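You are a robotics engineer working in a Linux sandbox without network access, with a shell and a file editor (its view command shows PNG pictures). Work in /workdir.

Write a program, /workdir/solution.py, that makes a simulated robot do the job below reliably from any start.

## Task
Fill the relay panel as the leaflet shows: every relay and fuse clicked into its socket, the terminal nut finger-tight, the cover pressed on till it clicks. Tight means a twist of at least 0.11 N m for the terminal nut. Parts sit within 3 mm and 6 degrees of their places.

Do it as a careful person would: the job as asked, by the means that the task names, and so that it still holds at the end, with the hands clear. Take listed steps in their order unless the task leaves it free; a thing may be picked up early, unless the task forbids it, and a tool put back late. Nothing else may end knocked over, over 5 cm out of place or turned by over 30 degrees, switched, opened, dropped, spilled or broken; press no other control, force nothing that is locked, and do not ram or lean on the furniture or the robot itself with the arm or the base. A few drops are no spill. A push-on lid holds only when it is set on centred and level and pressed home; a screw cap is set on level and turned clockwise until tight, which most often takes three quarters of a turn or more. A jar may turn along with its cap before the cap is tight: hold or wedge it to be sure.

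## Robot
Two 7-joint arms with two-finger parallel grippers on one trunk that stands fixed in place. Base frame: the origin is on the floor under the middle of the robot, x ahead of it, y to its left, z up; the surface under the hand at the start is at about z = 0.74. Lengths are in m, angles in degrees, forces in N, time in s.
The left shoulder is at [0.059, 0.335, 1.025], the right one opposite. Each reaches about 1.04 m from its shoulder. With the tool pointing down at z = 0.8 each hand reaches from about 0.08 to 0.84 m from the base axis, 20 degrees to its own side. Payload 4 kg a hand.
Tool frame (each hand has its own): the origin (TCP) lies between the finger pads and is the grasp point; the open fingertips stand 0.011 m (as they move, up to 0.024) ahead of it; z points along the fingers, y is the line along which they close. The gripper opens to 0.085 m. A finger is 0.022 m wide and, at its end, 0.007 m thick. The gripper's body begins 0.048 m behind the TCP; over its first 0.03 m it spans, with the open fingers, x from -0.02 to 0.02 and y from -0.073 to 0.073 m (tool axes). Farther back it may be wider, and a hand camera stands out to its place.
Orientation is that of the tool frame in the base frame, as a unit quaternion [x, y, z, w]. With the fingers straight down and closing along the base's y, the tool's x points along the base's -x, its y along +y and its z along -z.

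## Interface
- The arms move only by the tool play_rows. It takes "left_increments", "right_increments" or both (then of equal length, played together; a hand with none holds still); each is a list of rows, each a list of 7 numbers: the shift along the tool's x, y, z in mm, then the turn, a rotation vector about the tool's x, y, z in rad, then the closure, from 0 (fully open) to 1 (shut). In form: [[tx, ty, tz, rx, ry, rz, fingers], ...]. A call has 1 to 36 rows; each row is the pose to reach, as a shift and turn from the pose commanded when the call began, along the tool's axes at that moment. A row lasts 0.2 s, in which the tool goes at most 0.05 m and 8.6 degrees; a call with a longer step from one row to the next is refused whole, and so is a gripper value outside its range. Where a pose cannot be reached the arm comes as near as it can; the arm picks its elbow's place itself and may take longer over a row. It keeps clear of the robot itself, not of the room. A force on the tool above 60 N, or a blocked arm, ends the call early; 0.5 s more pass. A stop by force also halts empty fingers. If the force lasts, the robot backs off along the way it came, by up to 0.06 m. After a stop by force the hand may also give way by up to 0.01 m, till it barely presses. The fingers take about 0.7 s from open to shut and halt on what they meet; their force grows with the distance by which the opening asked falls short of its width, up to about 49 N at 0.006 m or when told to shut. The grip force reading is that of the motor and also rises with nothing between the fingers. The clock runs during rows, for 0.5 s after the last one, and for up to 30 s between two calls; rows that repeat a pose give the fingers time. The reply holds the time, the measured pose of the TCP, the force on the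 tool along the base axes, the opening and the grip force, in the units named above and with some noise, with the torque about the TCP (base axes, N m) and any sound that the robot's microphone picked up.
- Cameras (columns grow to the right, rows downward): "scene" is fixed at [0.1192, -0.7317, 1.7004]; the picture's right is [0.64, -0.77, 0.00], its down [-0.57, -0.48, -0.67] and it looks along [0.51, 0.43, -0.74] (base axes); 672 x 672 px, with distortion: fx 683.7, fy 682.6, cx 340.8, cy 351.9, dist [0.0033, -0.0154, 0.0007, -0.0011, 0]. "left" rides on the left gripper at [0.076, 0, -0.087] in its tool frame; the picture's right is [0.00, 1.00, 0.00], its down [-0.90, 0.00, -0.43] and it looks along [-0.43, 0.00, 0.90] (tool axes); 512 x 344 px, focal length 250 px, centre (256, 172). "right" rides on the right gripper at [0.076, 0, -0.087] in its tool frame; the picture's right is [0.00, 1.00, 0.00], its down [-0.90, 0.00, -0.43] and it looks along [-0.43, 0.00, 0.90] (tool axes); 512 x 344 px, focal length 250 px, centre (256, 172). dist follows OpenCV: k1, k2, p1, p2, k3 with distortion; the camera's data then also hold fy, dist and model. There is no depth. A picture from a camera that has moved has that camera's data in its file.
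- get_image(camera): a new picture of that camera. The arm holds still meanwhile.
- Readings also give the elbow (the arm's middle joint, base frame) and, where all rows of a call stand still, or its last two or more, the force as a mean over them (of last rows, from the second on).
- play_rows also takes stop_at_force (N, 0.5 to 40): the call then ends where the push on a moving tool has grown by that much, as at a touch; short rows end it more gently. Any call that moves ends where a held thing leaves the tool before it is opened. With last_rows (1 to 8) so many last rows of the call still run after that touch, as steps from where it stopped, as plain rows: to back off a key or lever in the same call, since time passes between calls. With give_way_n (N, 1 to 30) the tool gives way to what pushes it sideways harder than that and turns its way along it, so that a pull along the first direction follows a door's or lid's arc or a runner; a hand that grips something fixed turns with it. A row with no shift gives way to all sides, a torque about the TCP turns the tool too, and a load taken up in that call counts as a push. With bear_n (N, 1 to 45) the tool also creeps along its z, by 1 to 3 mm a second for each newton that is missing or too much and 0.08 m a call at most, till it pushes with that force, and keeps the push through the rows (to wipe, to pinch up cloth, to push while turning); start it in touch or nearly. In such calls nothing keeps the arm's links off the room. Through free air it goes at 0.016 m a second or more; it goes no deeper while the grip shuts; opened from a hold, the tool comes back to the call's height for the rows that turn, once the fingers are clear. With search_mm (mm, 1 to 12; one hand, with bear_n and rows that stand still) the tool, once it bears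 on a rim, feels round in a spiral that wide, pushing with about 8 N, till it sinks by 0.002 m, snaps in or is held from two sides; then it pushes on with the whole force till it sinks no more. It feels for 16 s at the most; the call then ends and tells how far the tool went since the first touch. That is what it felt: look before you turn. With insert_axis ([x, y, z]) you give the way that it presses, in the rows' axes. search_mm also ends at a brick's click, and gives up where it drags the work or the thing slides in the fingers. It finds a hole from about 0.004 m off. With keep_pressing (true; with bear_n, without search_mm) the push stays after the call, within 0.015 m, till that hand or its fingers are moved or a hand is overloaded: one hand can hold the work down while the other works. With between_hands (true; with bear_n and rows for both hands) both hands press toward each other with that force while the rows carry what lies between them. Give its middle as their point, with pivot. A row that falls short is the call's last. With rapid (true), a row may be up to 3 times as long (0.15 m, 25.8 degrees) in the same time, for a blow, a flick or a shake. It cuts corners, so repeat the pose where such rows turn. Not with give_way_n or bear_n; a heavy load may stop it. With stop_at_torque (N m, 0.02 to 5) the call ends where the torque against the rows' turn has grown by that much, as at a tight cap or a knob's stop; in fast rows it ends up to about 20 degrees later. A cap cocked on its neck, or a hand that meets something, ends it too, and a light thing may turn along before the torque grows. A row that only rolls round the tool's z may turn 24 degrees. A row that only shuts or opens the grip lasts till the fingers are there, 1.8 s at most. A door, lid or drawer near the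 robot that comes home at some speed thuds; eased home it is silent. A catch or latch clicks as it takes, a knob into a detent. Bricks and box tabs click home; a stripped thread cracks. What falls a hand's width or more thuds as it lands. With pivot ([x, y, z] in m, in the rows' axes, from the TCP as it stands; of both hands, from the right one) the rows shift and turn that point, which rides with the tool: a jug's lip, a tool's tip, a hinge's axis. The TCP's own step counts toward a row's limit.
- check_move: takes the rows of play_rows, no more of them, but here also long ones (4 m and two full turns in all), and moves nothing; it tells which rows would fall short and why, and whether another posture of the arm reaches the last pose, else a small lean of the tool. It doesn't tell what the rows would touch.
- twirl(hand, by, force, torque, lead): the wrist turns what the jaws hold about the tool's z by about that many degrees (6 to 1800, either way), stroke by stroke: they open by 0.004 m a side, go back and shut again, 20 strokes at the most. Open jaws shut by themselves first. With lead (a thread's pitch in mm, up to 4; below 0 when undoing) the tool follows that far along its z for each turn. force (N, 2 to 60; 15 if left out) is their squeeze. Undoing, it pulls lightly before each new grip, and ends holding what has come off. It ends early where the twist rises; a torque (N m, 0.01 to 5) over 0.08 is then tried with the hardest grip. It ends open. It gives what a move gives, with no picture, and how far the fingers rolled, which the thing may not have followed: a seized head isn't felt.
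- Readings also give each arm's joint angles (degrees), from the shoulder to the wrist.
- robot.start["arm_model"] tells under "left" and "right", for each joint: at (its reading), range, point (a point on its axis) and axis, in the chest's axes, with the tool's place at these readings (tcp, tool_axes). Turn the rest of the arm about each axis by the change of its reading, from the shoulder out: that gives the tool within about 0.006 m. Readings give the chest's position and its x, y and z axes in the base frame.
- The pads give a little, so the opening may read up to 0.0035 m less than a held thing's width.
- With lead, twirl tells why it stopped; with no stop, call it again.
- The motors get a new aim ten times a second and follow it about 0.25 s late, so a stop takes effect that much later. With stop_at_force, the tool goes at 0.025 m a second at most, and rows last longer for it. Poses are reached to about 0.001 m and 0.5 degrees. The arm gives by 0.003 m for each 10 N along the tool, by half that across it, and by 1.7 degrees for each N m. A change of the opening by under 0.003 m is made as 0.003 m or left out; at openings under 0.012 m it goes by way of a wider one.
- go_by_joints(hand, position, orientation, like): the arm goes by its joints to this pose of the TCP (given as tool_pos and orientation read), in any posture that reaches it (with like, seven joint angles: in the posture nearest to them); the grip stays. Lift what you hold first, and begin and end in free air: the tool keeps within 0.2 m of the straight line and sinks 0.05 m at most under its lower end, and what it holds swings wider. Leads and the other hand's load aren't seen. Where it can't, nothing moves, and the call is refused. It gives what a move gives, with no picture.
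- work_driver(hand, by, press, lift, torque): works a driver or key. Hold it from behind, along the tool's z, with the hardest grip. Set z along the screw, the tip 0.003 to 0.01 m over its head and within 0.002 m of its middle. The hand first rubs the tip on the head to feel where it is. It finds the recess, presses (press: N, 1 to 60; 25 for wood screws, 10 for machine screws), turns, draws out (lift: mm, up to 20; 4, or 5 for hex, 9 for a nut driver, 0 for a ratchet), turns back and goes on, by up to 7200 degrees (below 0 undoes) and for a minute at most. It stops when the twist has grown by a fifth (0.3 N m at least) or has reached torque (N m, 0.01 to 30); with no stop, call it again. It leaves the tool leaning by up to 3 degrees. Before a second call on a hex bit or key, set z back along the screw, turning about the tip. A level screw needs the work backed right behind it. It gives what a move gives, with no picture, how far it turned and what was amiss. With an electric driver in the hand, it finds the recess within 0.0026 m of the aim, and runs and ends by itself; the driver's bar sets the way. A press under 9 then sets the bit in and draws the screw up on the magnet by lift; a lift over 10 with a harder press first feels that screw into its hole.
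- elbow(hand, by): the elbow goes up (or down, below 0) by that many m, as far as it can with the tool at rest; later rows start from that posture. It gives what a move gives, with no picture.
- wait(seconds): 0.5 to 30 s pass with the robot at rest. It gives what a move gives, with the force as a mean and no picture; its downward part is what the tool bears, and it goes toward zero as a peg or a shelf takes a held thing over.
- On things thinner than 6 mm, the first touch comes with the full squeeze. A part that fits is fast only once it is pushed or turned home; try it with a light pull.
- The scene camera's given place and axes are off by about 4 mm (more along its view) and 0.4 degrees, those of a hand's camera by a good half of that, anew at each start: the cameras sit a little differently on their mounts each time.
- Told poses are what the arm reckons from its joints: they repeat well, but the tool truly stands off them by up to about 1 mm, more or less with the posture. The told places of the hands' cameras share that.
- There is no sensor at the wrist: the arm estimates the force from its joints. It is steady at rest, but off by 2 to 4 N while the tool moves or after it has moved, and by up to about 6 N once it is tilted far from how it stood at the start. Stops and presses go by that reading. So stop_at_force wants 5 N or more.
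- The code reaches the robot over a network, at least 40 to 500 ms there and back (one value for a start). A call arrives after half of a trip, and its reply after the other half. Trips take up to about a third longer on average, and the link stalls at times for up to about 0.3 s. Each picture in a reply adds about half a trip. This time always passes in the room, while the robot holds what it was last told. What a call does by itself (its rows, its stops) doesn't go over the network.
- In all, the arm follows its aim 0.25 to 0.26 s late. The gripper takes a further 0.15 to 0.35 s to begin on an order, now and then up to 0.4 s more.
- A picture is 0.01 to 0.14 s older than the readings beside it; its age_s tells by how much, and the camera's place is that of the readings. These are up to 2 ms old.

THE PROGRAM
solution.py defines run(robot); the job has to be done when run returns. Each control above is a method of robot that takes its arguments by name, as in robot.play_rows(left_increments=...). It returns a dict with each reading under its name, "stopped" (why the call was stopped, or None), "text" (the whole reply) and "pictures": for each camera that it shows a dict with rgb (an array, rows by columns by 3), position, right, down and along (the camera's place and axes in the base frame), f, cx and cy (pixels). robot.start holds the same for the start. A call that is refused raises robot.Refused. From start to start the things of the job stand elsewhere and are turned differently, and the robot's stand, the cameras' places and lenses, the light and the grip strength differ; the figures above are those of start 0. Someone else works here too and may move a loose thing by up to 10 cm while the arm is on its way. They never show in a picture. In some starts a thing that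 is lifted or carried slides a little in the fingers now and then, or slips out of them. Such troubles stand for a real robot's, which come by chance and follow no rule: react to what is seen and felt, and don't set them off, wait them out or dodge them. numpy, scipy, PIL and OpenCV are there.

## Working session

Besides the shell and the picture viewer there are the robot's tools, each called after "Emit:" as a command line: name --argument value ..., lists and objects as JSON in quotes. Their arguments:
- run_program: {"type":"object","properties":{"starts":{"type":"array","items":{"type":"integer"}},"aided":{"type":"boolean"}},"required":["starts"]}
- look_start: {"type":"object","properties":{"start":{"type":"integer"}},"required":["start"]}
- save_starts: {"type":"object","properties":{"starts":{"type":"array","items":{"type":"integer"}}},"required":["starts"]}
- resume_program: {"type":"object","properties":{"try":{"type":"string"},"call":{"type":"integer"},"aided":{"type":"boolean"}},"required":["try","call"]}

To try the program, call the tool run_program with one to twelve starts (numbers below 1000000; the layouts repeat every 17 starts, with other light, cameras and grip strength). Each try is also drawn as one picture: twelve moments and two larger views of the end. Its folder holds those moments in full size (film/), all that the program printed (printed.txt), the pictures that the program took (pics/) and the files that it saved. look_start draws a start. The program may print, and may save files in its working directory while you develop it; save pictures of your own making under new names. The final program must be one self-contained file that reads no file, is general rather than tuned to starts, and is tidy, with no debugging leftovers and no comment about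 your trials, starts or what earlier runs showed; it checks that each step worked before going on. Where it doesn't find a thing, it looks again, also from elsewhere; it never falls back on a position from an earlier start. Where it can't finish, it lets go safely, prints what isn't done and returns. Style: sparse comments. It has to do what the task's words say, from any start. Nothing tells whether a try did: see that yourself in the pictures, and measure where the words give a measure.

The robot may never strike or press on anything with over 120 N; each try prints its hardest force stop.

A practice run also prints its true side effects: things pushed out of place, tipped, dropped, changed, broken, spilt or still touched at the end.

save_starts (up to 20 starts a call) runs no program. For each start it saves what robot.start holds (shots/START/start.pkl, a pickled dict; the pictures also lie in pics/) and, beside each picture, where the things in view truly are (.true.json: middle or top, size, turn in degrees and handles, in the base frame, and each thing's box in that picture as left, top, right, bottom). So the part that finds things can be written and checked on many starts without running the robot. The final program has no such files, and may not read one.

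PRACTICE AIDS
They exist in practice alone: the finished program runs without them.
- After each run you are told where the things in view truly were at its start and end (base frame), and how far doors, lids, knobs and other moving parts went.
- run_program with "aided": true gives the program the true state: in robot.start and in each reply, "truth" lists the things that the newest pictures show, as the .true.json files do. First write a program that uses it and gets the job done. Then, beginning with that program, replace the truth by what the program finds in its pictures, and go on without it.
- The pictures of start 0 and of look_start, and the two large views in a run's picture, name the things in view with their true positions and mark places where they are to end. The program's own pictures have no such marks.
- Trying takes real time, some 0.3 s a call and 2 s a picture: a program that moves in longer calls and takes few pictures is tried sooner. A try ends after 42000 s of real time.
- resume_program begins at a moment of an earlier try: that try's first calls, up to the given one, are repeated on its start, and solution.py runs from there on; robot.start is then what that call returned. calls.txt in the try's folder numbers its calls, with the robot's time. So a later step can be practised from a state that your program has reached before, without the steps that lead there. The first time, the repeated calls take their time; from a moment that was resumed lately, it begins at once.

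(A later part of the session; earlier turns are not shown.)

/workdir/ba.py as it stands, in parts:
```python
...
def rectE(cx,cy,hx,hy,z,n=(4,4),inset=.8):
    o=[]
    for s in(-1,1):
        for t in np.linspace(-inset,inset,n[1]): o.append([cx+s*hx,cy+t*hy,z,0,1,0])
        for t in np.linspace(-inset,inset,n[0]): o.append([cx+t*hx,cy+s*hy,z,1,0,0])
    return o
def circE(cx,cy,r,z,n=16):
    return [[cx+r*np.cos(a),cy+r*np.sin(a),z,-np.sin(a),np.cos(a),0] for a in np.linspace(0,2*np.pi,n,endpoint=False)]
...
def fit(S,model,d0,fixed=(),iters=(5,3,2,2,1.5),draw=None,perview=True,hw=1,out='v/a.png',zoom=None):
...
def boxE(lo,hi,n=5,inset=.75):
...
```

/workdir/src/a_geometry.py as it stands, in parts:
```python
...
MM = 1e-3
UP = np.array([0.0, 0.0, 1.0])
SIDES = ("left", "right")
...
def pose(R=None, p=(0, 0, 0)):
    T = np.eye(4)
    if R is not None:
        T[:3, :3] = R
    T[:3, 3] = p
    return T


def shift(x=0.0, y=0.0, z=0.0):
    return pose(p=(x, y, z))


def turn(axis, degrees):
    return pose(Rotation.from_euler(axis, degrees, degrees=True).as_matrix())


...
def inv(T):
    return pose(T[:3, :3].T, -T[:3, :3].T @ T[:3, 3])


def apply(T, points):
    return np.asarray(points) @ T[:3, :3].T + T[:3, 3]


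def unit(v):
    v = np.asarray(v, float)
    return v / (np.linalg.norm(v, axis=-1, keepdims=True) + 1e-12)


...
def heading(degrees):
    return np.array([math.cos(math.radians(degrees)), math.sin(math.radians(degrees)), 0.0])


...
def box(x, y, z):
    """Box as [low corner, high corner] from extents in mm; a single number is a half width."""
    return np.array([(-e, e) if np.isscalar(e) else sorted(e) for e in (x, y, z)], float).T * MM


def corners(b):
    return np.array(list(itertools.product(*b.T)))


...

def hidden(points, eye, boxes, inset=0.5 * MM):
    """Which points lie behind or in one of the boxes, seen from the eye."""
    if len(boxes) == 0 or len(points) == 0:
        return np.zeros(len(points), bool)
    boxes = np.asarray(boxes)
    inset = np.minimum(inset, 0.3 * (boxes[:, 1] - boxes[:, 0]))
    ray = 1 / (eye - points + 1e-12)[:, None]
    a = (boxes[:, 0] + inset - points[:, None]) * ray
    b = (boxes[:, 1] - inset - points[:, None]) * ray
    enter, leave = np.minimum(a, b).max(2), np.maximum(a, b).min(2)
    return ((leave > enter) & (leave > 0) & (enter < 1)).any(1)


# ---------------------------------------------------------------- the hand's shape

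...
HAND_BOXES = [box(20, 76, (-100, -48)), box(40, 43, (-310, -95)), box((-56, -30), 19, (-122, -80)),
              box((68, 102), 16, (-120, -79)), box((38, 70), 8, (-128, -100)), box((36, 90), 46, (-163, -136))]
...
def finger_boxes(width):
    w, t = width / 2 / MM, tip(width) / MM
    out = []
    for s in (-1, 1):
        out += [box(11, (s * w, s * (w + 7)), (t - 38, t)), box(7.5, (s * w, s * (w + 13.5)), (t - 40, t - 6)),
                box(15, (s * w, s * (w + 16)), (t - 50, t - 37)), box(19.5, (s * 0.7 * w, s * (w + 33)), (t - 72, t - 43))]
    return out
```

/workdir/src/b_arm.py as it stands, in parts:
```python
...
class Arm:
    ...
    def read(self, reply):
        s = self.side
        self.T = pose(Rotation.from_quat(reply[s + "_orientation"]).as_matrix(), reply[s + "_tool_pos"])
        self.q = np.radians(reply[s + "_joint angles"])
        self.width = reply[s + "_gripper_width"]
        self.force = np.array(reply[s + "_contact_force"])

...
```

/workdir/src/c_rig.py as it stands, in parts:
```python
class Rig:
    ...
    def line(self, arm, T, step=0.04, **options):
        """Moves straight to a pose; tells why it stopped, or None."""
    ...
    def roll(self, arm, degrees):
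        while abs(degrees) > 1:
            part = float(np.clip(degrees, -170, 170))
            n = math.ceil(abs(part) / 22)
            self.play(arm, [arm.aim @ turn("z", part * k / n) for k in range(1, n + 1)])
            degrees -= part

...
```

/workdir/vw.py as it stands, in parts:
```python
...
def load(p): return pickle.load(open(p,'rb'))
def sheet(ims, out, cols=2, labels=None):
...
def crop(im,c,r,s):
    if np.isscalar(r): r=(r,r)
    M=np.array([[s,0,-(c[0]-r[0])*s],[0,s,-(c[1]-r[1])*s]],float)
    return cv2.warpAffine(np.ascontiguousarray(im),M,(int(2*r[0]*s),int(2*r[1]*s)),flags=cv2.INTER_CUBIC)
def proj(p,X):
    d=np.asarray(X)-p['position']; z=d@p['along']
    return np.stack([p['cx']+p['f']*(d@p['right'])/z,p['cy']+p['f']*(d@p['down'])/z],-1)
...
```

View /workdir/v/a.png

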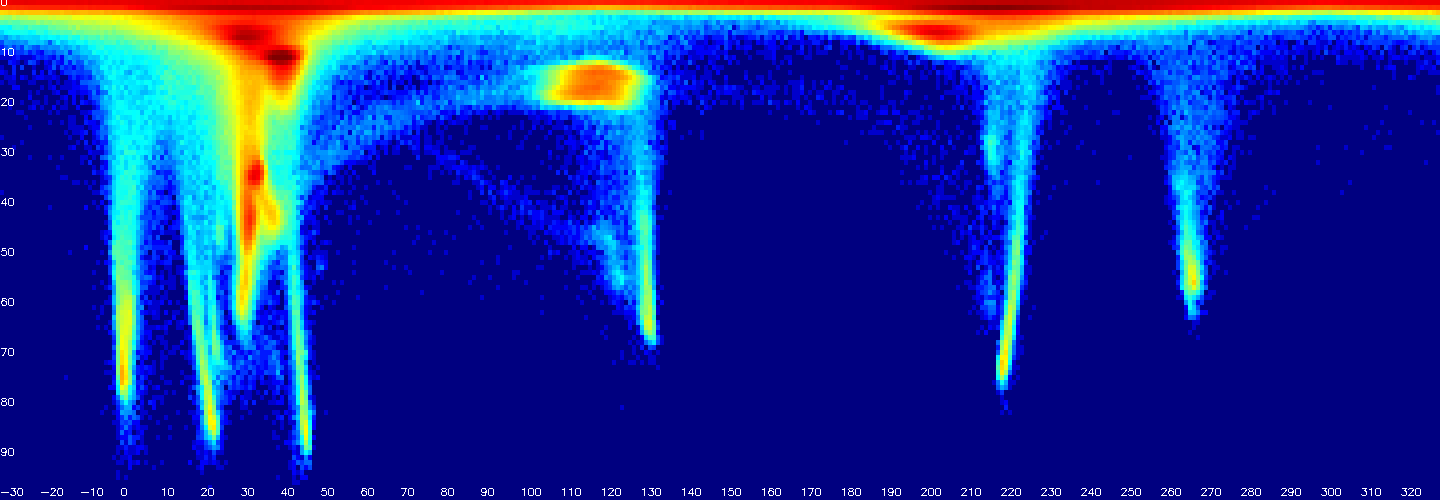

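```bash
cd /workdir
cat > src/d_view.py <<'E'


# ---------------------------------------------------------------- pictures

TABLE = 0.74
FIELD_ORIGIN, FIELD_STEP, FIELD_SIZE = np.array([0.20, -0.85]), 3 * MM, (280, 560)
# hue, its tolerance, and the saturation at which a pixel half belongs to the colour
HUES = {"red": (0, 9, 0.38), "orange": (20, 6.5, 0.45), "yellow": (46, 7, 0.45), "green": (131, 14, 0.3),
        "blue": (222, 14, 0.36), "purple": (267, 18, 0.28), "wood": (31, 5, 0.25)}


def ramp(x, zero, one):
    return np.clip((x - zero) / (one - zero), 0, 1)


def blur(image, sigma):
    return cv2.GaussianBlur(image, (0, 0), sigma)


def table_colour(pictures):
    """The commonest colour in these pictures, which serves as the camera's neutral grey."""
    pixels = np.concatenate([p["rgb"][:200:4, ::4].reshape(-1, 3) for p in pictures]) + 0.5
    colour = np.median(pixels, 0)
    for _ in range(4):
        ratio = pixels / colour
        level = ratio.mean(1)
        alike = (np.abs(ratio / level[:, None] - 1).max(1) < 0.05) & (np.abs(level - 1) < 0.25)
        if alike.sum() > 100:
            colour = np.median(pixels[alike], 0)
    return colour.astype(np.float32)


class View:
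    """A picture with its camera, and the depth of the known things that may hide others in it."""

    def __init__(self, picture, grey):
        self.T = pose(np.column_stack([picture["right"], picture["down"], picture["along"]]), picture["position"])
        self.eye = self.T[:3, 3]
        self.f, self.centre = float(picture["f"]), np.array([picture["cx"], picture["cy"]], np.float32)
        self.rgb = blur(picture["rgb"].astype(np.float32) / grey, 0.7)
        self.size = np.array(self.rgb.shape[1::-1])
        self.hue, self.saturation, self.value = cv2.split(cv2.cvtColor(self.rgb, cv2.COLOR_RGB2HSV))
        self.depth = np.full(self.rgb.shape[:2], 9.0, np.float32)
        gx, gy = cv2.Scharr(self.rgb, -1, 1, 0) / 32, cv2.Scharr(self.rgb, -1, 0, 1) / 32
        xx, yy, xy = (gx * gx).mean(2), (gy * gy).mean(2), (gx * gy).mean(2)
        slope = np.sqrt(xx + yy)
        strength = slope / (cv2.dilate(slope, np.ones((5, 5))) + 2.5 * np.median(slope) + 0.002)
        self.edges = np.dstack([xx - yy, 2 * xy]) * (strength / (xx + yy + 1e-12))[..., None]

    def project(self, points):
        local = apply(inv(self.T), points)
        return self.centre + self.f * local[..., :2] / np.maximum(local[..., 2:], 1e-3), local[..., 2]

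    def shows(self, point, border=12, slack=0.02):
        pixel, depth = self.project(point)
        if depth < 0.03 or (pixel < border).any() or (pixel > self.size - 1 - border).any():
            return False
        return depth < self.depth[int(pixel[1]), int(pixel[0])] + slack

    def block(self, T, boxes):
        C = inv(T) @ self.T
        for b in boxes:
            pixels, depth = self.project(apply(T, corners(b)))
            low, high = np.clip([pixels.min(0), pixels.max(0) + 2], 0, self.size).astype(int)
            if depth.max() < 0.01 or (high <= low).any():
                continue
            u = ((np.arange(low[0], high[0]) - self.centre[0]) / self.f).astype(np.float32)
            v = ((np.arange(low[1], high[1]) - self.centre[1]) / self.f).astype(np.float32)[:, None]
            enter, leave = 0.01, 9.0
            for (x, y, z, origin), ends in zip(C[:3].tolist(), b.T.tolist()):
                ray = 1 / (x * u + y * v + z + 1e-7)
                one, two = (ends[0] - origin) * ray, (ends[1] - origin) * ray
                enter, leave = np.maximum(enter, np.minimum(one, two)), np.minimum(leave, np.maximum(one, two))
            window = self.depth[low[1]:high[1], low[0]:high[0]]
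            np.minimum(window, np.where(enter < leave, enter, 9.0), out=window)

    def mask(self, colour):
        """How far each pixel belongs to a colour, from 0 to 1."""
        if colour in HUES:
            hue, tolerance, half = HUES[colour]
            off = np.abs((self.hue - hue + 180) % 360 - 180)
            return (ramp(off, 1.3 * tolerance, 0.7 * tolerance) * ramp(self.saturation, 0.6 * half, 1.4 * half)
                    * ramp(self.value, 0.25, 0.45))
        if colour == "black":
            return ramp(self.value, 0.68, 0.42) * ramp(self.saturation, 0.35, 0.2)
        tint = blur(self.rgb[..., 2] - self.rgb[..., 0], 1.5) / (blur(self.value, 1.5) + 0.05)
        if colour == "cream":
            return ramp(tint, -0.03, -0.08) * ramp(self.saturation, 0.32, 0.22) * ramp(self.value, 0.9, 1.15)
        neutral = ramp(self.saturation, 0.18, 0.12) * ramp(self.value, 0.45, 0.6)
        if colour == "glass":
            return ramp(tint, 0.02, 0.05) * neutral
        return ramp(tint, 0.008, 0.028) * neutral

    def layers(self, colour, sigma):
        """Edge directions, and a colour's mask with its slope, blurred for a search within sigma pixels."""
        wide = math.hypot(sigma, 1.2)
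        mask = blur(self.mask(colour), max(sigma, 0.8)) if colour else np.zeros_like(self.value)
        slope = [cv2.Scharr(mask, -1, *way) * (2.5 * wide / 32) for way in ((1, 0), (0, 1))]
        return np.dstack([blur(self.edges, sigma) * (wide / 1.2) ** 0.8, *slope]), mask


def field_points(z):
    i, j = np.indices(FIELD_SIZE)
    return np.dstack([FIELD_ORIGIN[0] + i * FIELD_STEP, FIELD_ORIGIN[1] + j * FIELD_STEP, np.full(FIELD_SIZE, z)])


def votes(views, colour, heights):
    """For level grids over the table: the share of the views that show the colour there, and how many see it."""
    total, count = np.zeros((2, len(heights), *FIELD_SIZE), np.float32)
    i, j = np.ogrid[:FIELD_SIZE[0], :FIELD_SIZE[1]]
    for view in views:
        image = np.dstack([view.mask(colour), view.depth])
        K = np.array([[view.f, 0, view.centre[0]], [0, view.f, view.centre[1]], [0, 0, 1]])
        for k, z in enumerate(heights):
            grid = np.array([[0, FIELD_STEP, FIELD_ORIGIN[0]], [FIELD_STEP, 0, FIELD_ORIGIN[1]], [0, 0, TABLE + z], [0, 0, 1]])
            H = K @ inv(view.T)[:3] @ grid
            seen = cv2.warpPerspective(image, H, FIELD_SIZE[::-1], flags=cv2.INTER_NEAREST | cv2.WARP_INVERSE_MAP)
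            depth = np.float32(H[2, 0] * j + H[2, 2]) + np.float32(H[2, 1] * i)
            weight = (depth > 0.03) & (depth < seen[..., 1]) & (depth < 0.65)
            total[k] += seen[..., 0] * weight
            count[k] += weight
    return total / (count + 0.3), count


def search_flat(views, probes, yaws):
    """Best pose on the table for probes: (colour, height, [(box, weight), ...]). Gives the pose and its score."""
    maps = [votes(views, colour, [z])[0][0] for colour, z, _ in probes]
    reach = math.ceil(max(np.linalg.norm(np.abs(b[:, :2]).max(0)) for *_, zones in probes for b, _ in zones) / FIELD_STEP)
    offsets = np.dstack([*np.mgrid[-reach:reach + 1, -reach:reach + 1] * FIELD_STEP, np.zeros((2 * reach + 1,) * 2)])
    best = (None, -np.inf)
    for yaw in yaws:
        local, score = apply(turn("z", -yaw), offsets)[..., :2], 0
        for share, (*_, zones) in zip(maps, probes):
            inside = [((local >= b[0, :2]) & (local <= b[1, :2])).all(2) for b, _ in zones]
            kernel = sum(m * (weight / max(1, m.sum())) for m, (_, weight) in zip(inside, zones))
            score = score + cv2.filter2D(share, -1, kernel.astype(np.float32), borderType=cv2.BORDER_CONSTANT)
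        if score.max() > best[1]:
            at = FIELD_ORIGIN + np.array(np.unravel_index(score.argmax(), FIELD_SIZE)) * FIELD_STEP
            best = (shift(*at, TABLE) @ turn("z", yaw), float(score.max()))
    return best


# ---------------------------------------------------------------- fitting shapes to pictures

def rectangle(half_x, half_y, z, x=0.0, y=0.0):
    return np.array([(x + i * half_x, y + j * half_y, z) for i, j in ((1, 1), (-1, 1), (-1, -1), (1, -1))]) * MM


def polygon(sides, radius, z, x=0.0, y=0.0):
    return np.array([heading((k + 0.5) * 360 / sides) * radius + (x, y, z) for k in range(sides)]) * MM


def loop(ring):
    return list(zip(ring, np.roll(ring, -1, 0)))


class Shape:
    """Sample points on the edges and faces of a convex body between two rings, and on wires that it may hide."""

    def __init__(self, low, high, wires=(), step=7 * MM):
        self.core = np.array([np.r_[low, high].min(0), np.r_[low, high].max(0)])
        self.middle = self.core.mean(0)
        n = len(low)
        walls = [unit(np.cross(low[(k + 1) % n] - low[k], high[k] - low[k])) for k in range(n)]
        edges = [(*e, walls[k], -UP) for k, e in enumerate(loop(low))]
        edges += [(*e, walls[k], UP) for k, e in enumerate(loop(high))]
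        edges += [(low[k], high[k], walls[k - 1], walls[k]) for k in range(n)]
        edges += [(a, b, 0 * UP, 0 * UP) for a, b in wires]
        rows = []
        for a, b, one, two in edges:
            length = np.linalg.norm(b - a)
            count = max(1, round(length / step))
            along = unit(np.cross(one, two)) if one.any() else unit(b - a)
            rows += [[*(a + (b - a) * (k + 0.5) / count), *along, *one, *two, length / count] for k in range(count)]
        rows = np.array(rows, np.float32)
        self.points, self.along, self.one, self.two, self.length = np.hsplit(rows, [3, 6, 9, 12])
        self.wire = ~self.one.any(1)
        self.inner = (self.middle + 0.55 * (np.r_[low, high] - self.middle)).astype(np.float32)

    def evidence(self, view, layers, poses, tinted):
        """For each pose, how well the view bears it out, and the most that it could."""
        field, mask = layers
        C = (inv(view.T) @ poses).astype(np.float32)
        R, t = C[:, :3, :3], C[:, :3, 3:]
        eye = -(t.transpose(0, 2, 1) @ R)[:, 0]

        def place(points):
            X = R @ points.T + t
            depth = np.maximum(X[:, 2], 1e-3)
            u, v = view.centre[0] + view.f * X[:, 0] / depth, view.centre[1] + view.f * X[:, 1] / depth
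            return X, u, v, depth < cv2.remap(view.depth, u, v, cv2.INTER_NEAREST) + 3 * MM

        X, u, v, free = place(self.points)
        one, two = (eye @ n.T > (n * self.points).sum(1) for n in (self.one, self.two))
        front = one | two
        if self.wire.any():
            front[:, self.wire] = ~hidden(self.points[self.wire], eye, self.core)
        normal = np.cross(X, R @ self.along.T, axis=1)
        size = np.hypot(normal[:, 0], normal[:, 1]) + 1e-9
        nx, ny = normal[:, 0] / size, normal[:, 1] / size
        weight = self.length.T * (front & free) * np.minimum(size / np.maximum(X[:, 2], 1e-3), 1)
        seen = cv2.remap(field, u, v, cv2.INTER_LINEAR)
        score = seen[..., 0] * (nx * nx - ny * ny) + seen[..., 1] * 2 * nx * ny - 0.2
        rim = one.astype(np.float32) - two
        score += tinted * (rim * (seen[..., 2] * nx + seen[..., 3] * ny) - 0.2 * np.abs(rim))
        got, most = (weight * score).sum(1), (weight * (1 + tinted * np.abs(rim))).sum(1) * 0.8
        _, u, v, free = place(self.inner)
        share = 0.3 * tinted * self.length[~self.wire].sum() / len(self.inner)
        got += share * (free * (cv2.remap(mask, u, v, cv2.INTER_LINEAR) - 0.5)).sum(1)
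        return got, most + 0.5 * share * free.sum(1)


class Fit:
    """Searches the pose of a shape that agrees best with some views."""

    def __init__(self, views, colour, near, prior=None):
        self.views, self.colour, self.near, self.prior = views, colour, near, prior
        self.tinted = {None: 0.0, "grey": 0.4}.get(colour, 1.0)
        self.random = np.random.default_rng(0)
        self.cache = {}

    def layers(self, reach):
        if reach not in self.cache:
            self.cache[reach] = [v.layers(self.colour, max(0.5, reach * v.f / max(0.05, v.project(self.near)[1])))
                                 for v in self.views]
        return self.cache[reach]

    def weigh(self, shape, poses, reach):
        return np.sum([shape.evidence(view, layers, poses, self.tinted)
                       for view, layers in zip(self.views, self.layers(reach))], 0)

    def score(self, shape, poses, reach):
        got = self.weigh(shape, poses, reach)[0] / (0.6 * shape.length.sum() * len(self.views))
        return got - self.prior(poses) if self.prior else got

    def quality(self, shape, T):
        got, most = self.weigh(shape, T[None], 0)[:, 0]
        return float(got / (most + 0.1 * shape.length.sum()))

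    def climb(self, shape, seeds, spread, reach, rounds=6, crowd=40, frame=None):
        """Improves each seed by trying poses around it; spread is (mm, mm, mm, degrees, degrees, degrees).

        Gives the poses, best first, and their scores."""
        seeds = np.array(seeds)
        frame = np.eye(3) if frame is None else frame
        spread = np.r_[np.multiply(spread[:3], MM), np.radians(spread[3:])]
        rank = np.log(crowd / 5 + 0.5) - np.log(np.arange(1, crowd // 5 + 1))

        def moved(steps):
            steps = (steps * spread).reshape(len(seeds), -1, 2, 3) @ frame.T
            out = np.repeat(seeds[:, None], steps.shape[1], 1)
            turns = Rotation.from_rotvec(steps[:, :, 1].reshape(-1, 3)).as_matrix().reshape(*steps.shape[:2], 3, 3)
            out[..., :3, :3] = turns @ out[..., :3, :3]
            out[..., :3, 3] += steps[:, :, 0] + (seeds[:, None, :3, :3] - out[..., :3, :3]) @ shape.middle
            return out.reshape(-1, 4, 4)

        for k in range(rounds):
            steps = self.random.standard_normal((len(seeds), crowd // 2, 6)) * 0.3 ** (k / rounds)
            steps = np.concatenate([steps, -steps], 1)
            order = np.argsort(-self.score(shape, moved(steps), reach).reshape(len(seeds), -1))[:, :len(rank)]
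            seeds = moved(rank / rank.sum() @ np.take_along_axis(steps, order[..., None], 1))
        scores = self.score(shape, seeds, reach)
        order = np.argsort(-scores)
        return seeds[order], scores[order]

    def settle(self, shape, T, spread, reaches, frame=None):
        for k, reach in enumerate(reaches):
            T = self.climb(shape, [T], np.multiply(spread, 0.4 ** k), reach, 8, 60, frame)[0][0]
        return T
E
python - <<'E'
import re
s=open('/workdir/src/a_geometry.py').read()
a=s.index('def hidden'); b=s.index('# ---------------------------------------------------------------- the hand')
s=s[:a]+'''def hidden(points, eyes, b):
    """For each eye, which of the points lie behind or in a box."""
    low, high = b[0] + 0.6 * MM - points, b[1] - 0.6 * MM - points
    enter, leave = 0.0, 1.0
    for k in range(3):
        ray = 1 / (eyes[:, k, None] - points[:, k] + 1e-9)
        one, two = low[:, k] * ray, high[:, k] * ray
        enter, leave = np.maximum(enter, np.minimum(one, two)), np.minimum(leave, np.maximum(one, two))
    return enter < leave


def grown(b, by):
    return b + [[-by], [by]]


'''+s[b:]
open('/workdir/src/a_geometry.py','w').write(s)
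E
cat > dev.py <<'E'
import glob, pickle, time, sys
from vw import sheet, crop, load
exec(''.join(open(f).read() for f in sorted(glob.glob('/workdir/src/[a-z]_*.py'))))
np.set_printoptions(suppress=True,linewidth=200,precision=3)
def mkviews(S,grey=None):
    if grey is None: grey={c:table_colour([p for p in S if p['cam']==c]) for c in {p['cam'] for p in S}}
    V=[]
    for p in S:
        v=View(p,grey[p['cam']]); v.raw=p['rgb']; v.cam=p['cam']
        for side in SIDES:
            v.block(p['T'][side],[grown(b,1.5*MM) for b in finger_boxes(p['width'][side])]+(HAND_BOXES[:1] if side==p['cam'] else HAND_BOXES))
        V.append(v)
    return V
def truths(S):
    out={}
    for p in S:
        for t in p['truth'] or []:
            out[(t['name'],*np.round(t['centre'][:2],2))]=t
    o=[]
    for t in out.values():
        if not any(u['name']==t['name'] and np.linalg.norm(np.subtract(u['centre'],t['centre']))<.006 for u in o): o.append(t)
    return o
def drawshape(v,shape,T,r=None,s=None,col=(0,255,255)):
    P=apply(T,shape.points); eye=apply(inv(T),v.eye)[None]
    vis=((eye@shape.one.T>(shape.one*shape.points).sum(1))|(eye@shape.two.T>(shape.two*shape.points).sum(1)))[0]
    vis[shape.wire]=~hidden(shape.points[shape.wire],eye,shape.core)[0]
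    c,d=v.project(apply(T,shape.middle))
    if r is None: c,r,s=np.array([256,172.]),np.array([256,172]),s or 1
    else: r=r*v.f/d; s=s/(2*r)
    im=crop(v.raw,c,r,s*1.0001)
    for p,a,l in zip(P[vis],shape.along[vis]@T[:3,:3].T,shape.length[vis]):
        U,d=v.project(np.array([p-a*l*.25,p+a*l*.25]))
        if d.min()<.02: continue
        U=np.clip((U-c+r)*s*16,-1e6,1e6).astype(int)
        cv2.line(im,tuple(U[0]),tuple(U[1]),col,1,cv2.LINE_AA,4)
    return im
E
cat > t2.py <<'E'
from dev import *
S=load('data/survey3.pkl'); t=time.time(); V=mkviews(S); print(time.time()-t)
v=V[6]
o=[v.raw,np.where(v.depth[...,None]<1,v.raw//2+np.uint8([80,0,0]),v.raw)]
g=lambda m:np.repeat((np.clip(m,0,1)*255).astype(np.uint8)[...,None],3,2)
o+=[g(np.linalg.norm(v.edges,axis=2)),g(v.mask('grey')),g(v.mask('black')),g(v.mask('cream'))]
t=time.time()
for c,z in (('grey',.014),('black',.03),('cream',.012),('glass',.04),('wood',.008),('red',.006)):
    s,n=votes(V,c,[z]); o.append(g(s[0,::-1,::-1])[:,24:-24])
print(time.time()-t)
o.append(g(n[0,::-1,::-1]/12)[:,24:-24])
sheet(o,'v/a.png',3)
E
python t2.py
```

```text
0.5828182697296143
0.38941264152526855
```

View /workdir/v/a.png

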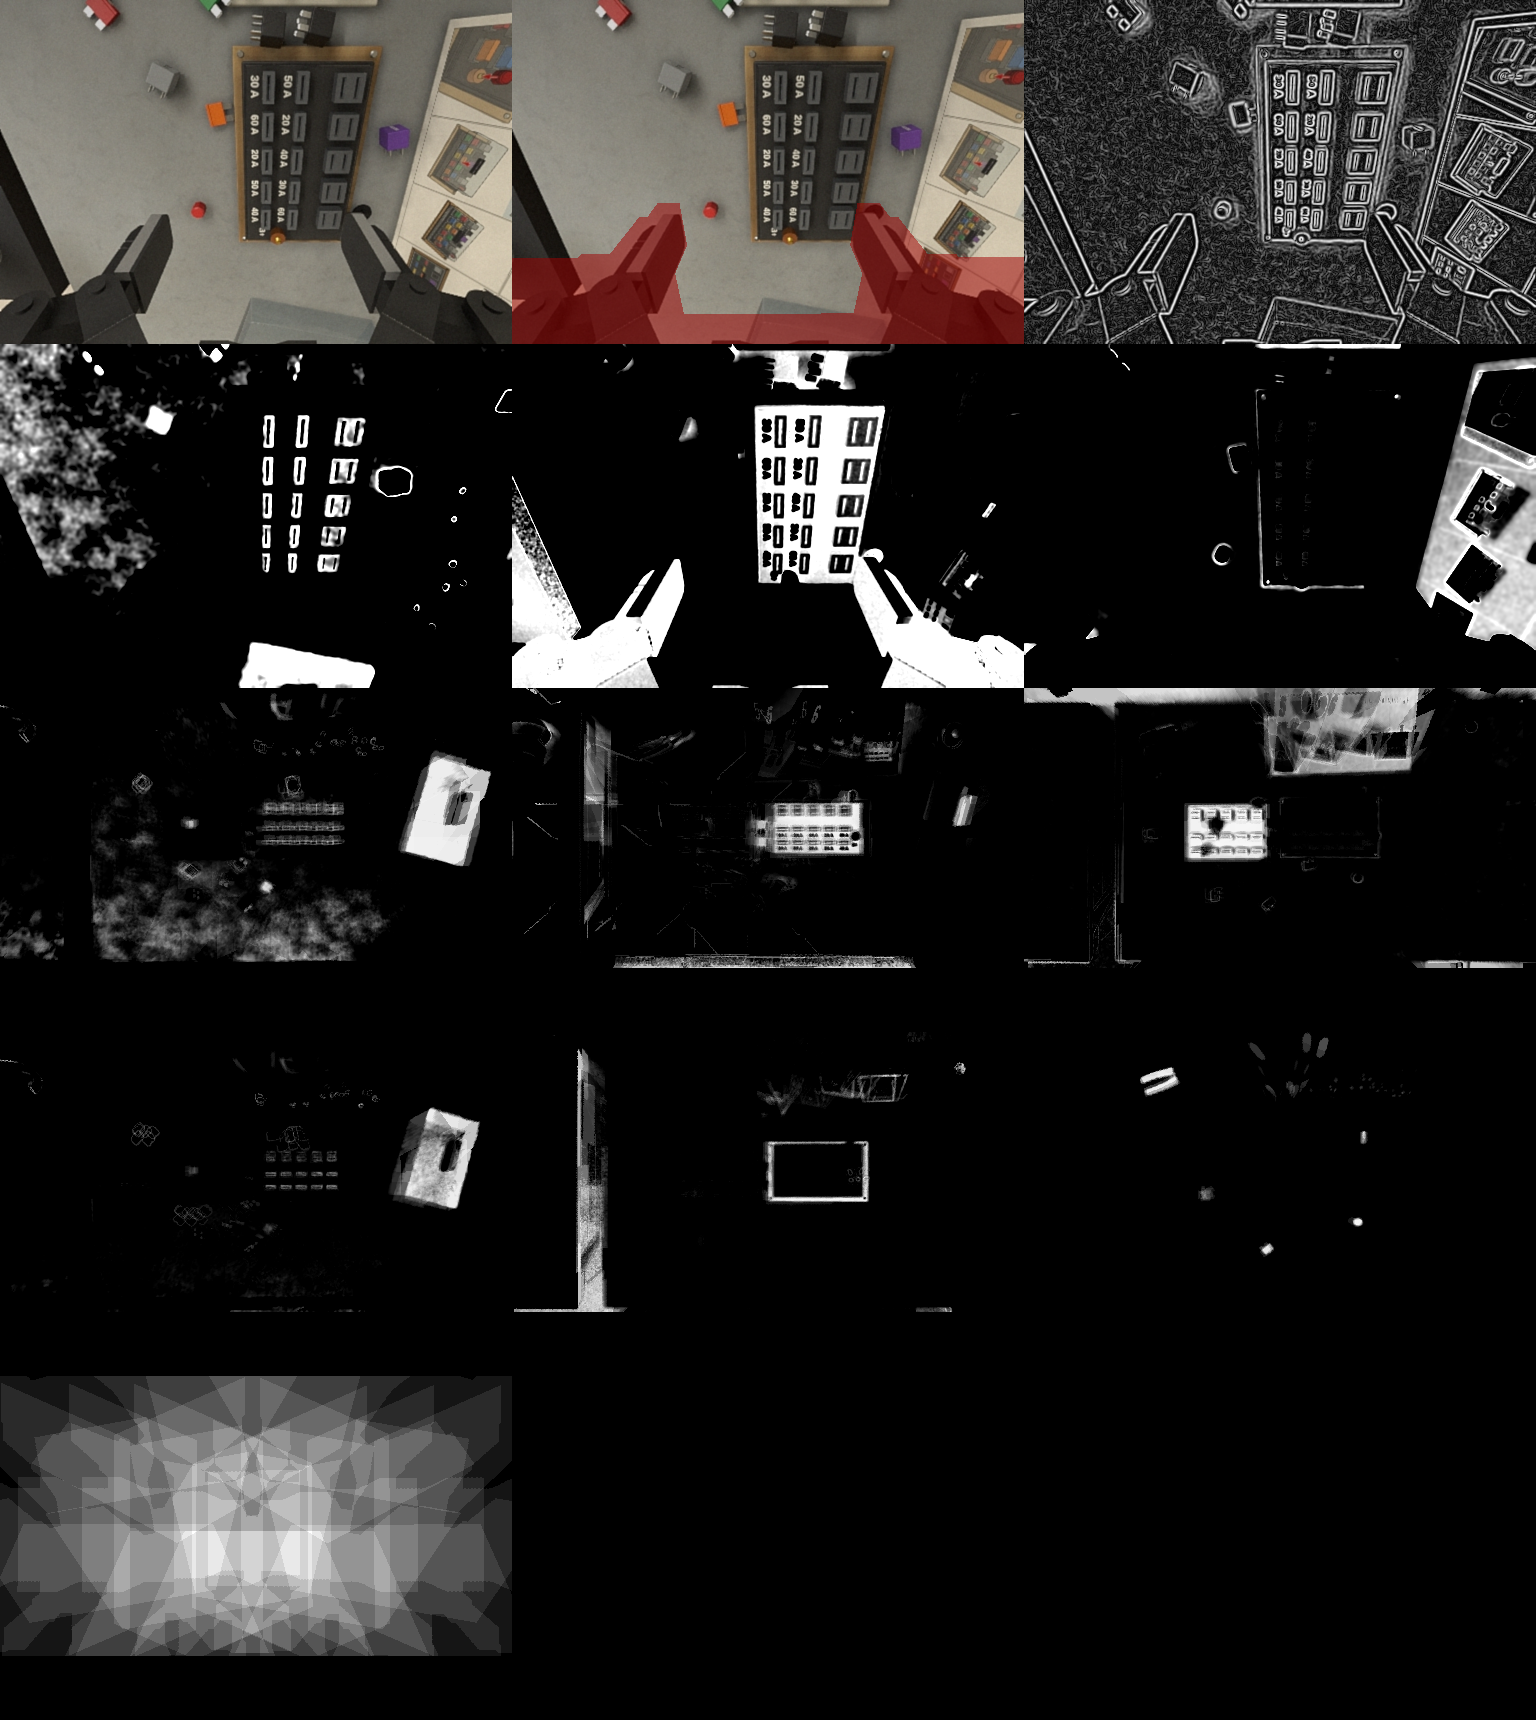

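```bash
cd /workdir && cat > t2.py <<'E'
from dev import *
A=load('runs/003_start0/shots.pkl'); B=load('runs/005_start0/shots.pkl')
L=[A[22],A[24],B[24],B[26],B[30],B[31]]
sheet([cv2.resize(p['rgb'],None,fx=1.5,fy=1.5,interpolation=cv2.INTER_CUBIC) for p in L],'v/a.png',2)
E
python t2.py
```

```text
(no output)
```

View /workdir/v/a.png

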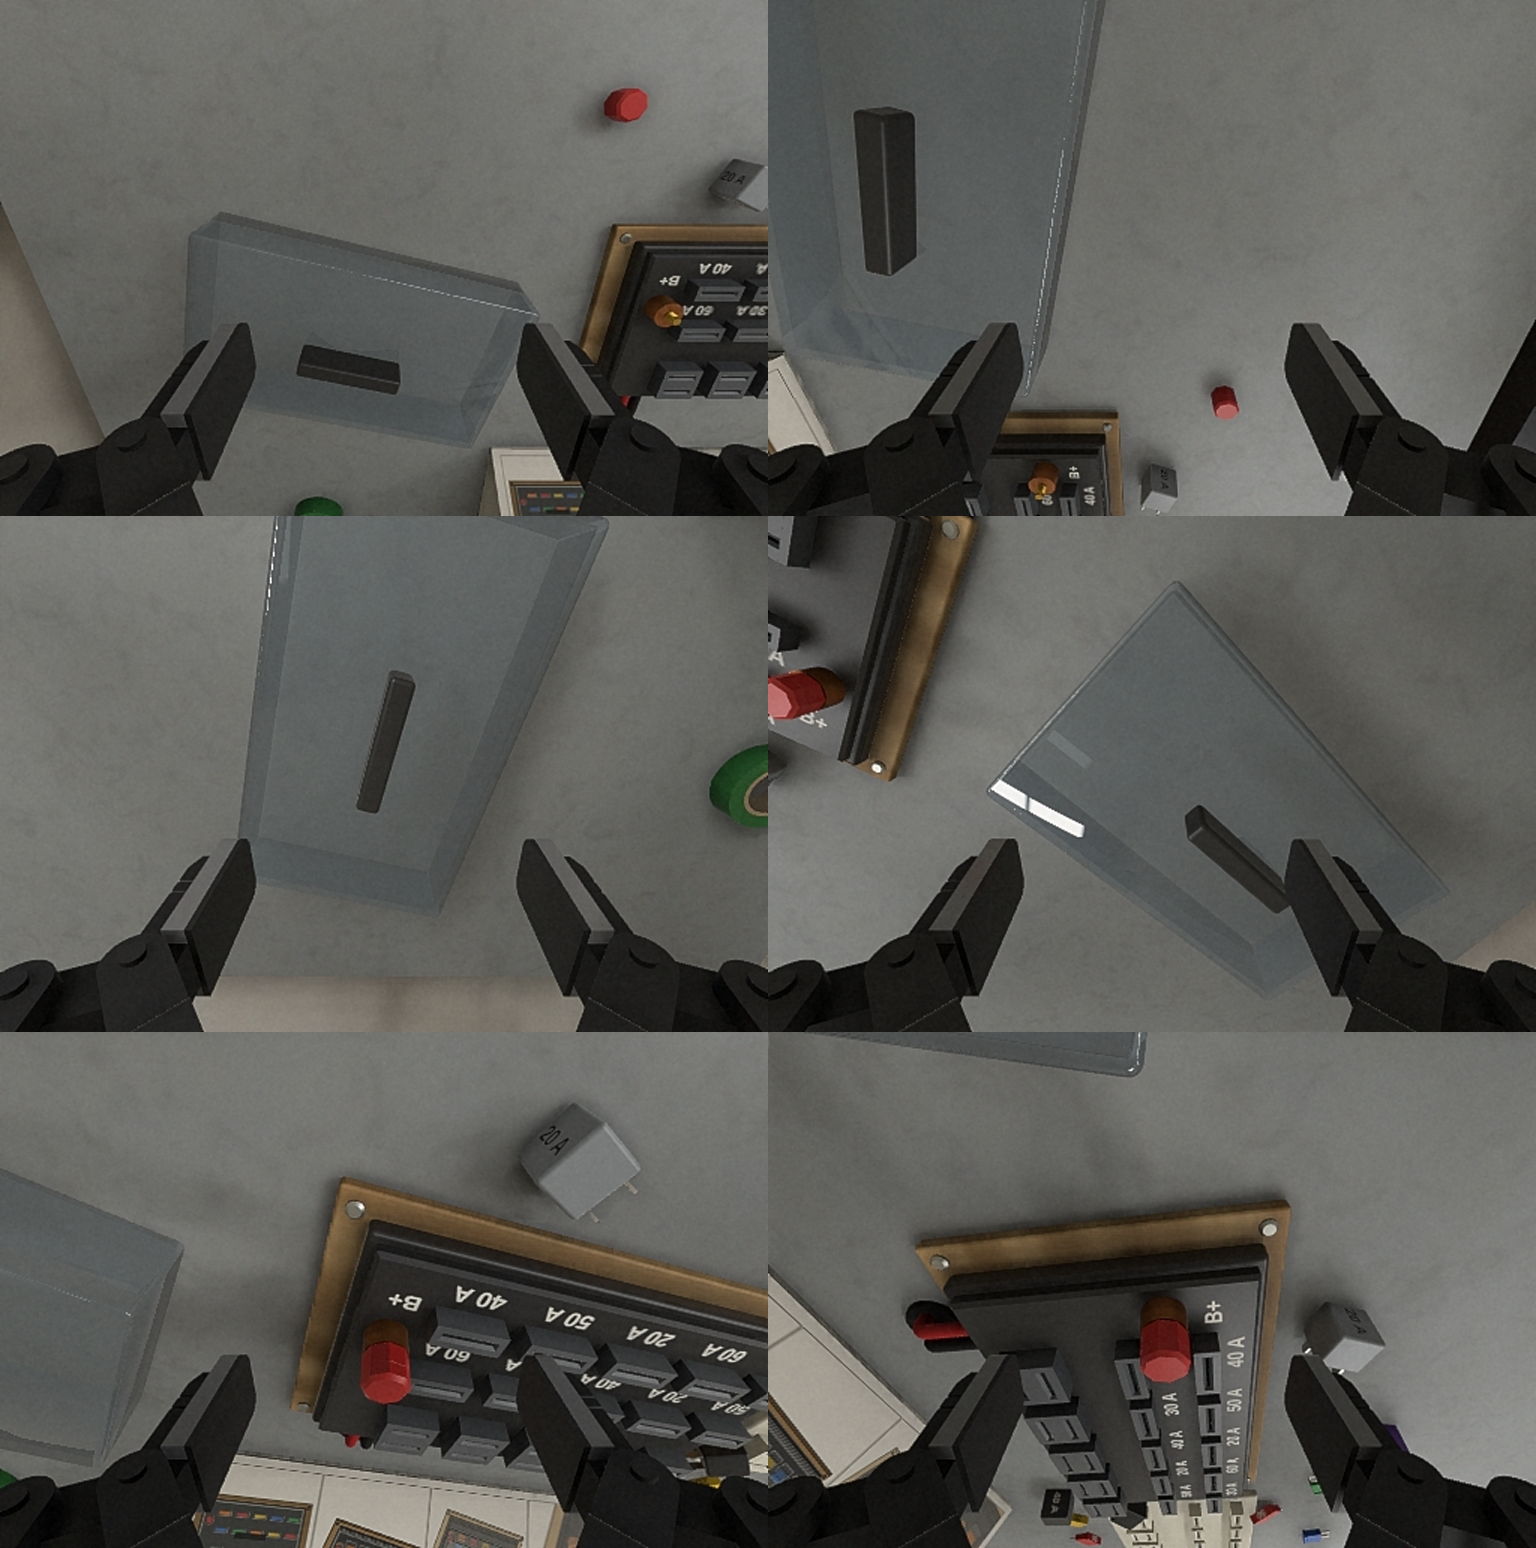

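```bash
cd /workdir && cat > t1.py <<'E'
from ba import *
A=load('runs/003_start0/shots.pkl'); B=load('runs/005_start0/shots.pkl'); C=load('data/survey0.pkl')
def panel(d):
    E=rectE(0,0,d['wx'],d['wy'],d['wz'],(14,24),.95); Bx=[((-82,-150,0),(82,150,d['wz'])),((d['cx']-d['hx'],d['cy']-d['hy'],0),(d['cx']+d['hx'],d['cy']+d['hy'],d['hz'])),((d['cx']-d['bx'],d['cy']-d['by'],0),(d['cx']+d['bx'],d['cy']+d['by'],d['bz']))]
    E+=rectE(d['cx'],d['cy'],d['hx'],d['hy'],d['hz'],(14,24),.95)
    E+=rectE(d['cx'],d['cy'],d['bx'],d['by'],d['bz'],(14,24),.95)
    E+=rectE(d['cx'],d['cy'],d['bx'],d['by'],d['wz'],(14,24),.95)
    for k in range(5):
        y=d['y0']+(2-k)*46
        for x in(d['x1'],d['x2']):
            E+=rectE(x,y,6.6,17.6,43,(2,5),.7); Bx.append(((x-6.6,y-17.6,0),(x+6.6,y+17.6,43)))
        x=d['x3'];E+=rectE(x,y,16,16,43,(5,5)); Bx.append(((x-16,y-16,0),(x+16,y+16,43)))
    E+=circE(d['sx'],d['sy'],11,d['bossz'],24)
    return E,Bx
d,o=fit([A[i] for i in (1,3,5,7,8,9)]+[B[i] for i in (29,30,31)],panel,dict(X=613,Y=-210.5,Z=740,A=-.2,wx=82,wy=150,wz=8,sx=-20,sy=-112,bossz=44,cx=0,cy=0,hx=71,hy=128,hz=33,bx=76,by=133,bz=25,y0=14,x1=-39,x2=0,x3=54),iters=(4,3,2,1.5),draw=[0,4,7,8])
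def cover(d):
    E=rectE(0,0,d['hx'],d['hy'],d['hz'],(24,14),.9)+rectE(0,0,d['hx'],d['hy'],0,(24,14),.9)
    lo=(d['cx']-d['gx'],d['cy']-d['gy'],d['hz']);hi=(d['cx']+d['gx'],d['cy']+d['gy'],d['gz'])
    E+=boxE(lo,hi,8,.7)
    return E,[(lo,hi)]
d,o2=fit([A[i] for i in (22,23,24)]+[B[i] for i in range(23,29)],cover,dict(X=629,Y=-576,Z=740,A=-104,hx=133.5,hy=78.5,hz=57,cx=0,cy=0,gx=40,gy=6,gz=77),fixed=('Z',),iters=(5,4,3,2,1.5),draw=[0,4])
sheet(o+o2,'v/a.png',2)
E
python t1.py
```

```text
r 1.5 n 2790 med 0.149
{'X': 614.19, 'Y': -210.74, 'Z': 740.65, 'A': -0.15, 'wx': 83.39, 'wy': 149.77, 'wz': 7.85, 'sx': -21.65, 'sy': -111.94, 'bossz': 44.43, 'cx': -0.89, 'cy': -1.07, 'hx': 73.27, 'hy': 127.84, 'hz': 31.92, 'bx': 77.3, 'by': 132.17, 'bz': 22.03, 'y0': 13.88, 'x1': -40.56, 'x2': -1.61, 'x3': 52.45}
he [[-0.7 -0.8 -0.2  2.6  3.  -1.1  0.7 -0.7]]
r 1.5 n 1522 med 0.223
{'X': 628.98, 'Y': -576.77, 'Z': 740.0, 'A': -104.56, 'hx': 133.32, 'hy': 78.3, 'hz': 54.51, 'cx': -0.17, 'cy': 0.22, 'gx': 39.62, 'gy': 6.17, 'gz': 77.46}
he [[ 0.4  1.2  2.7  7.3 -1.2 -2.3 -5.2 -9.9]]
```

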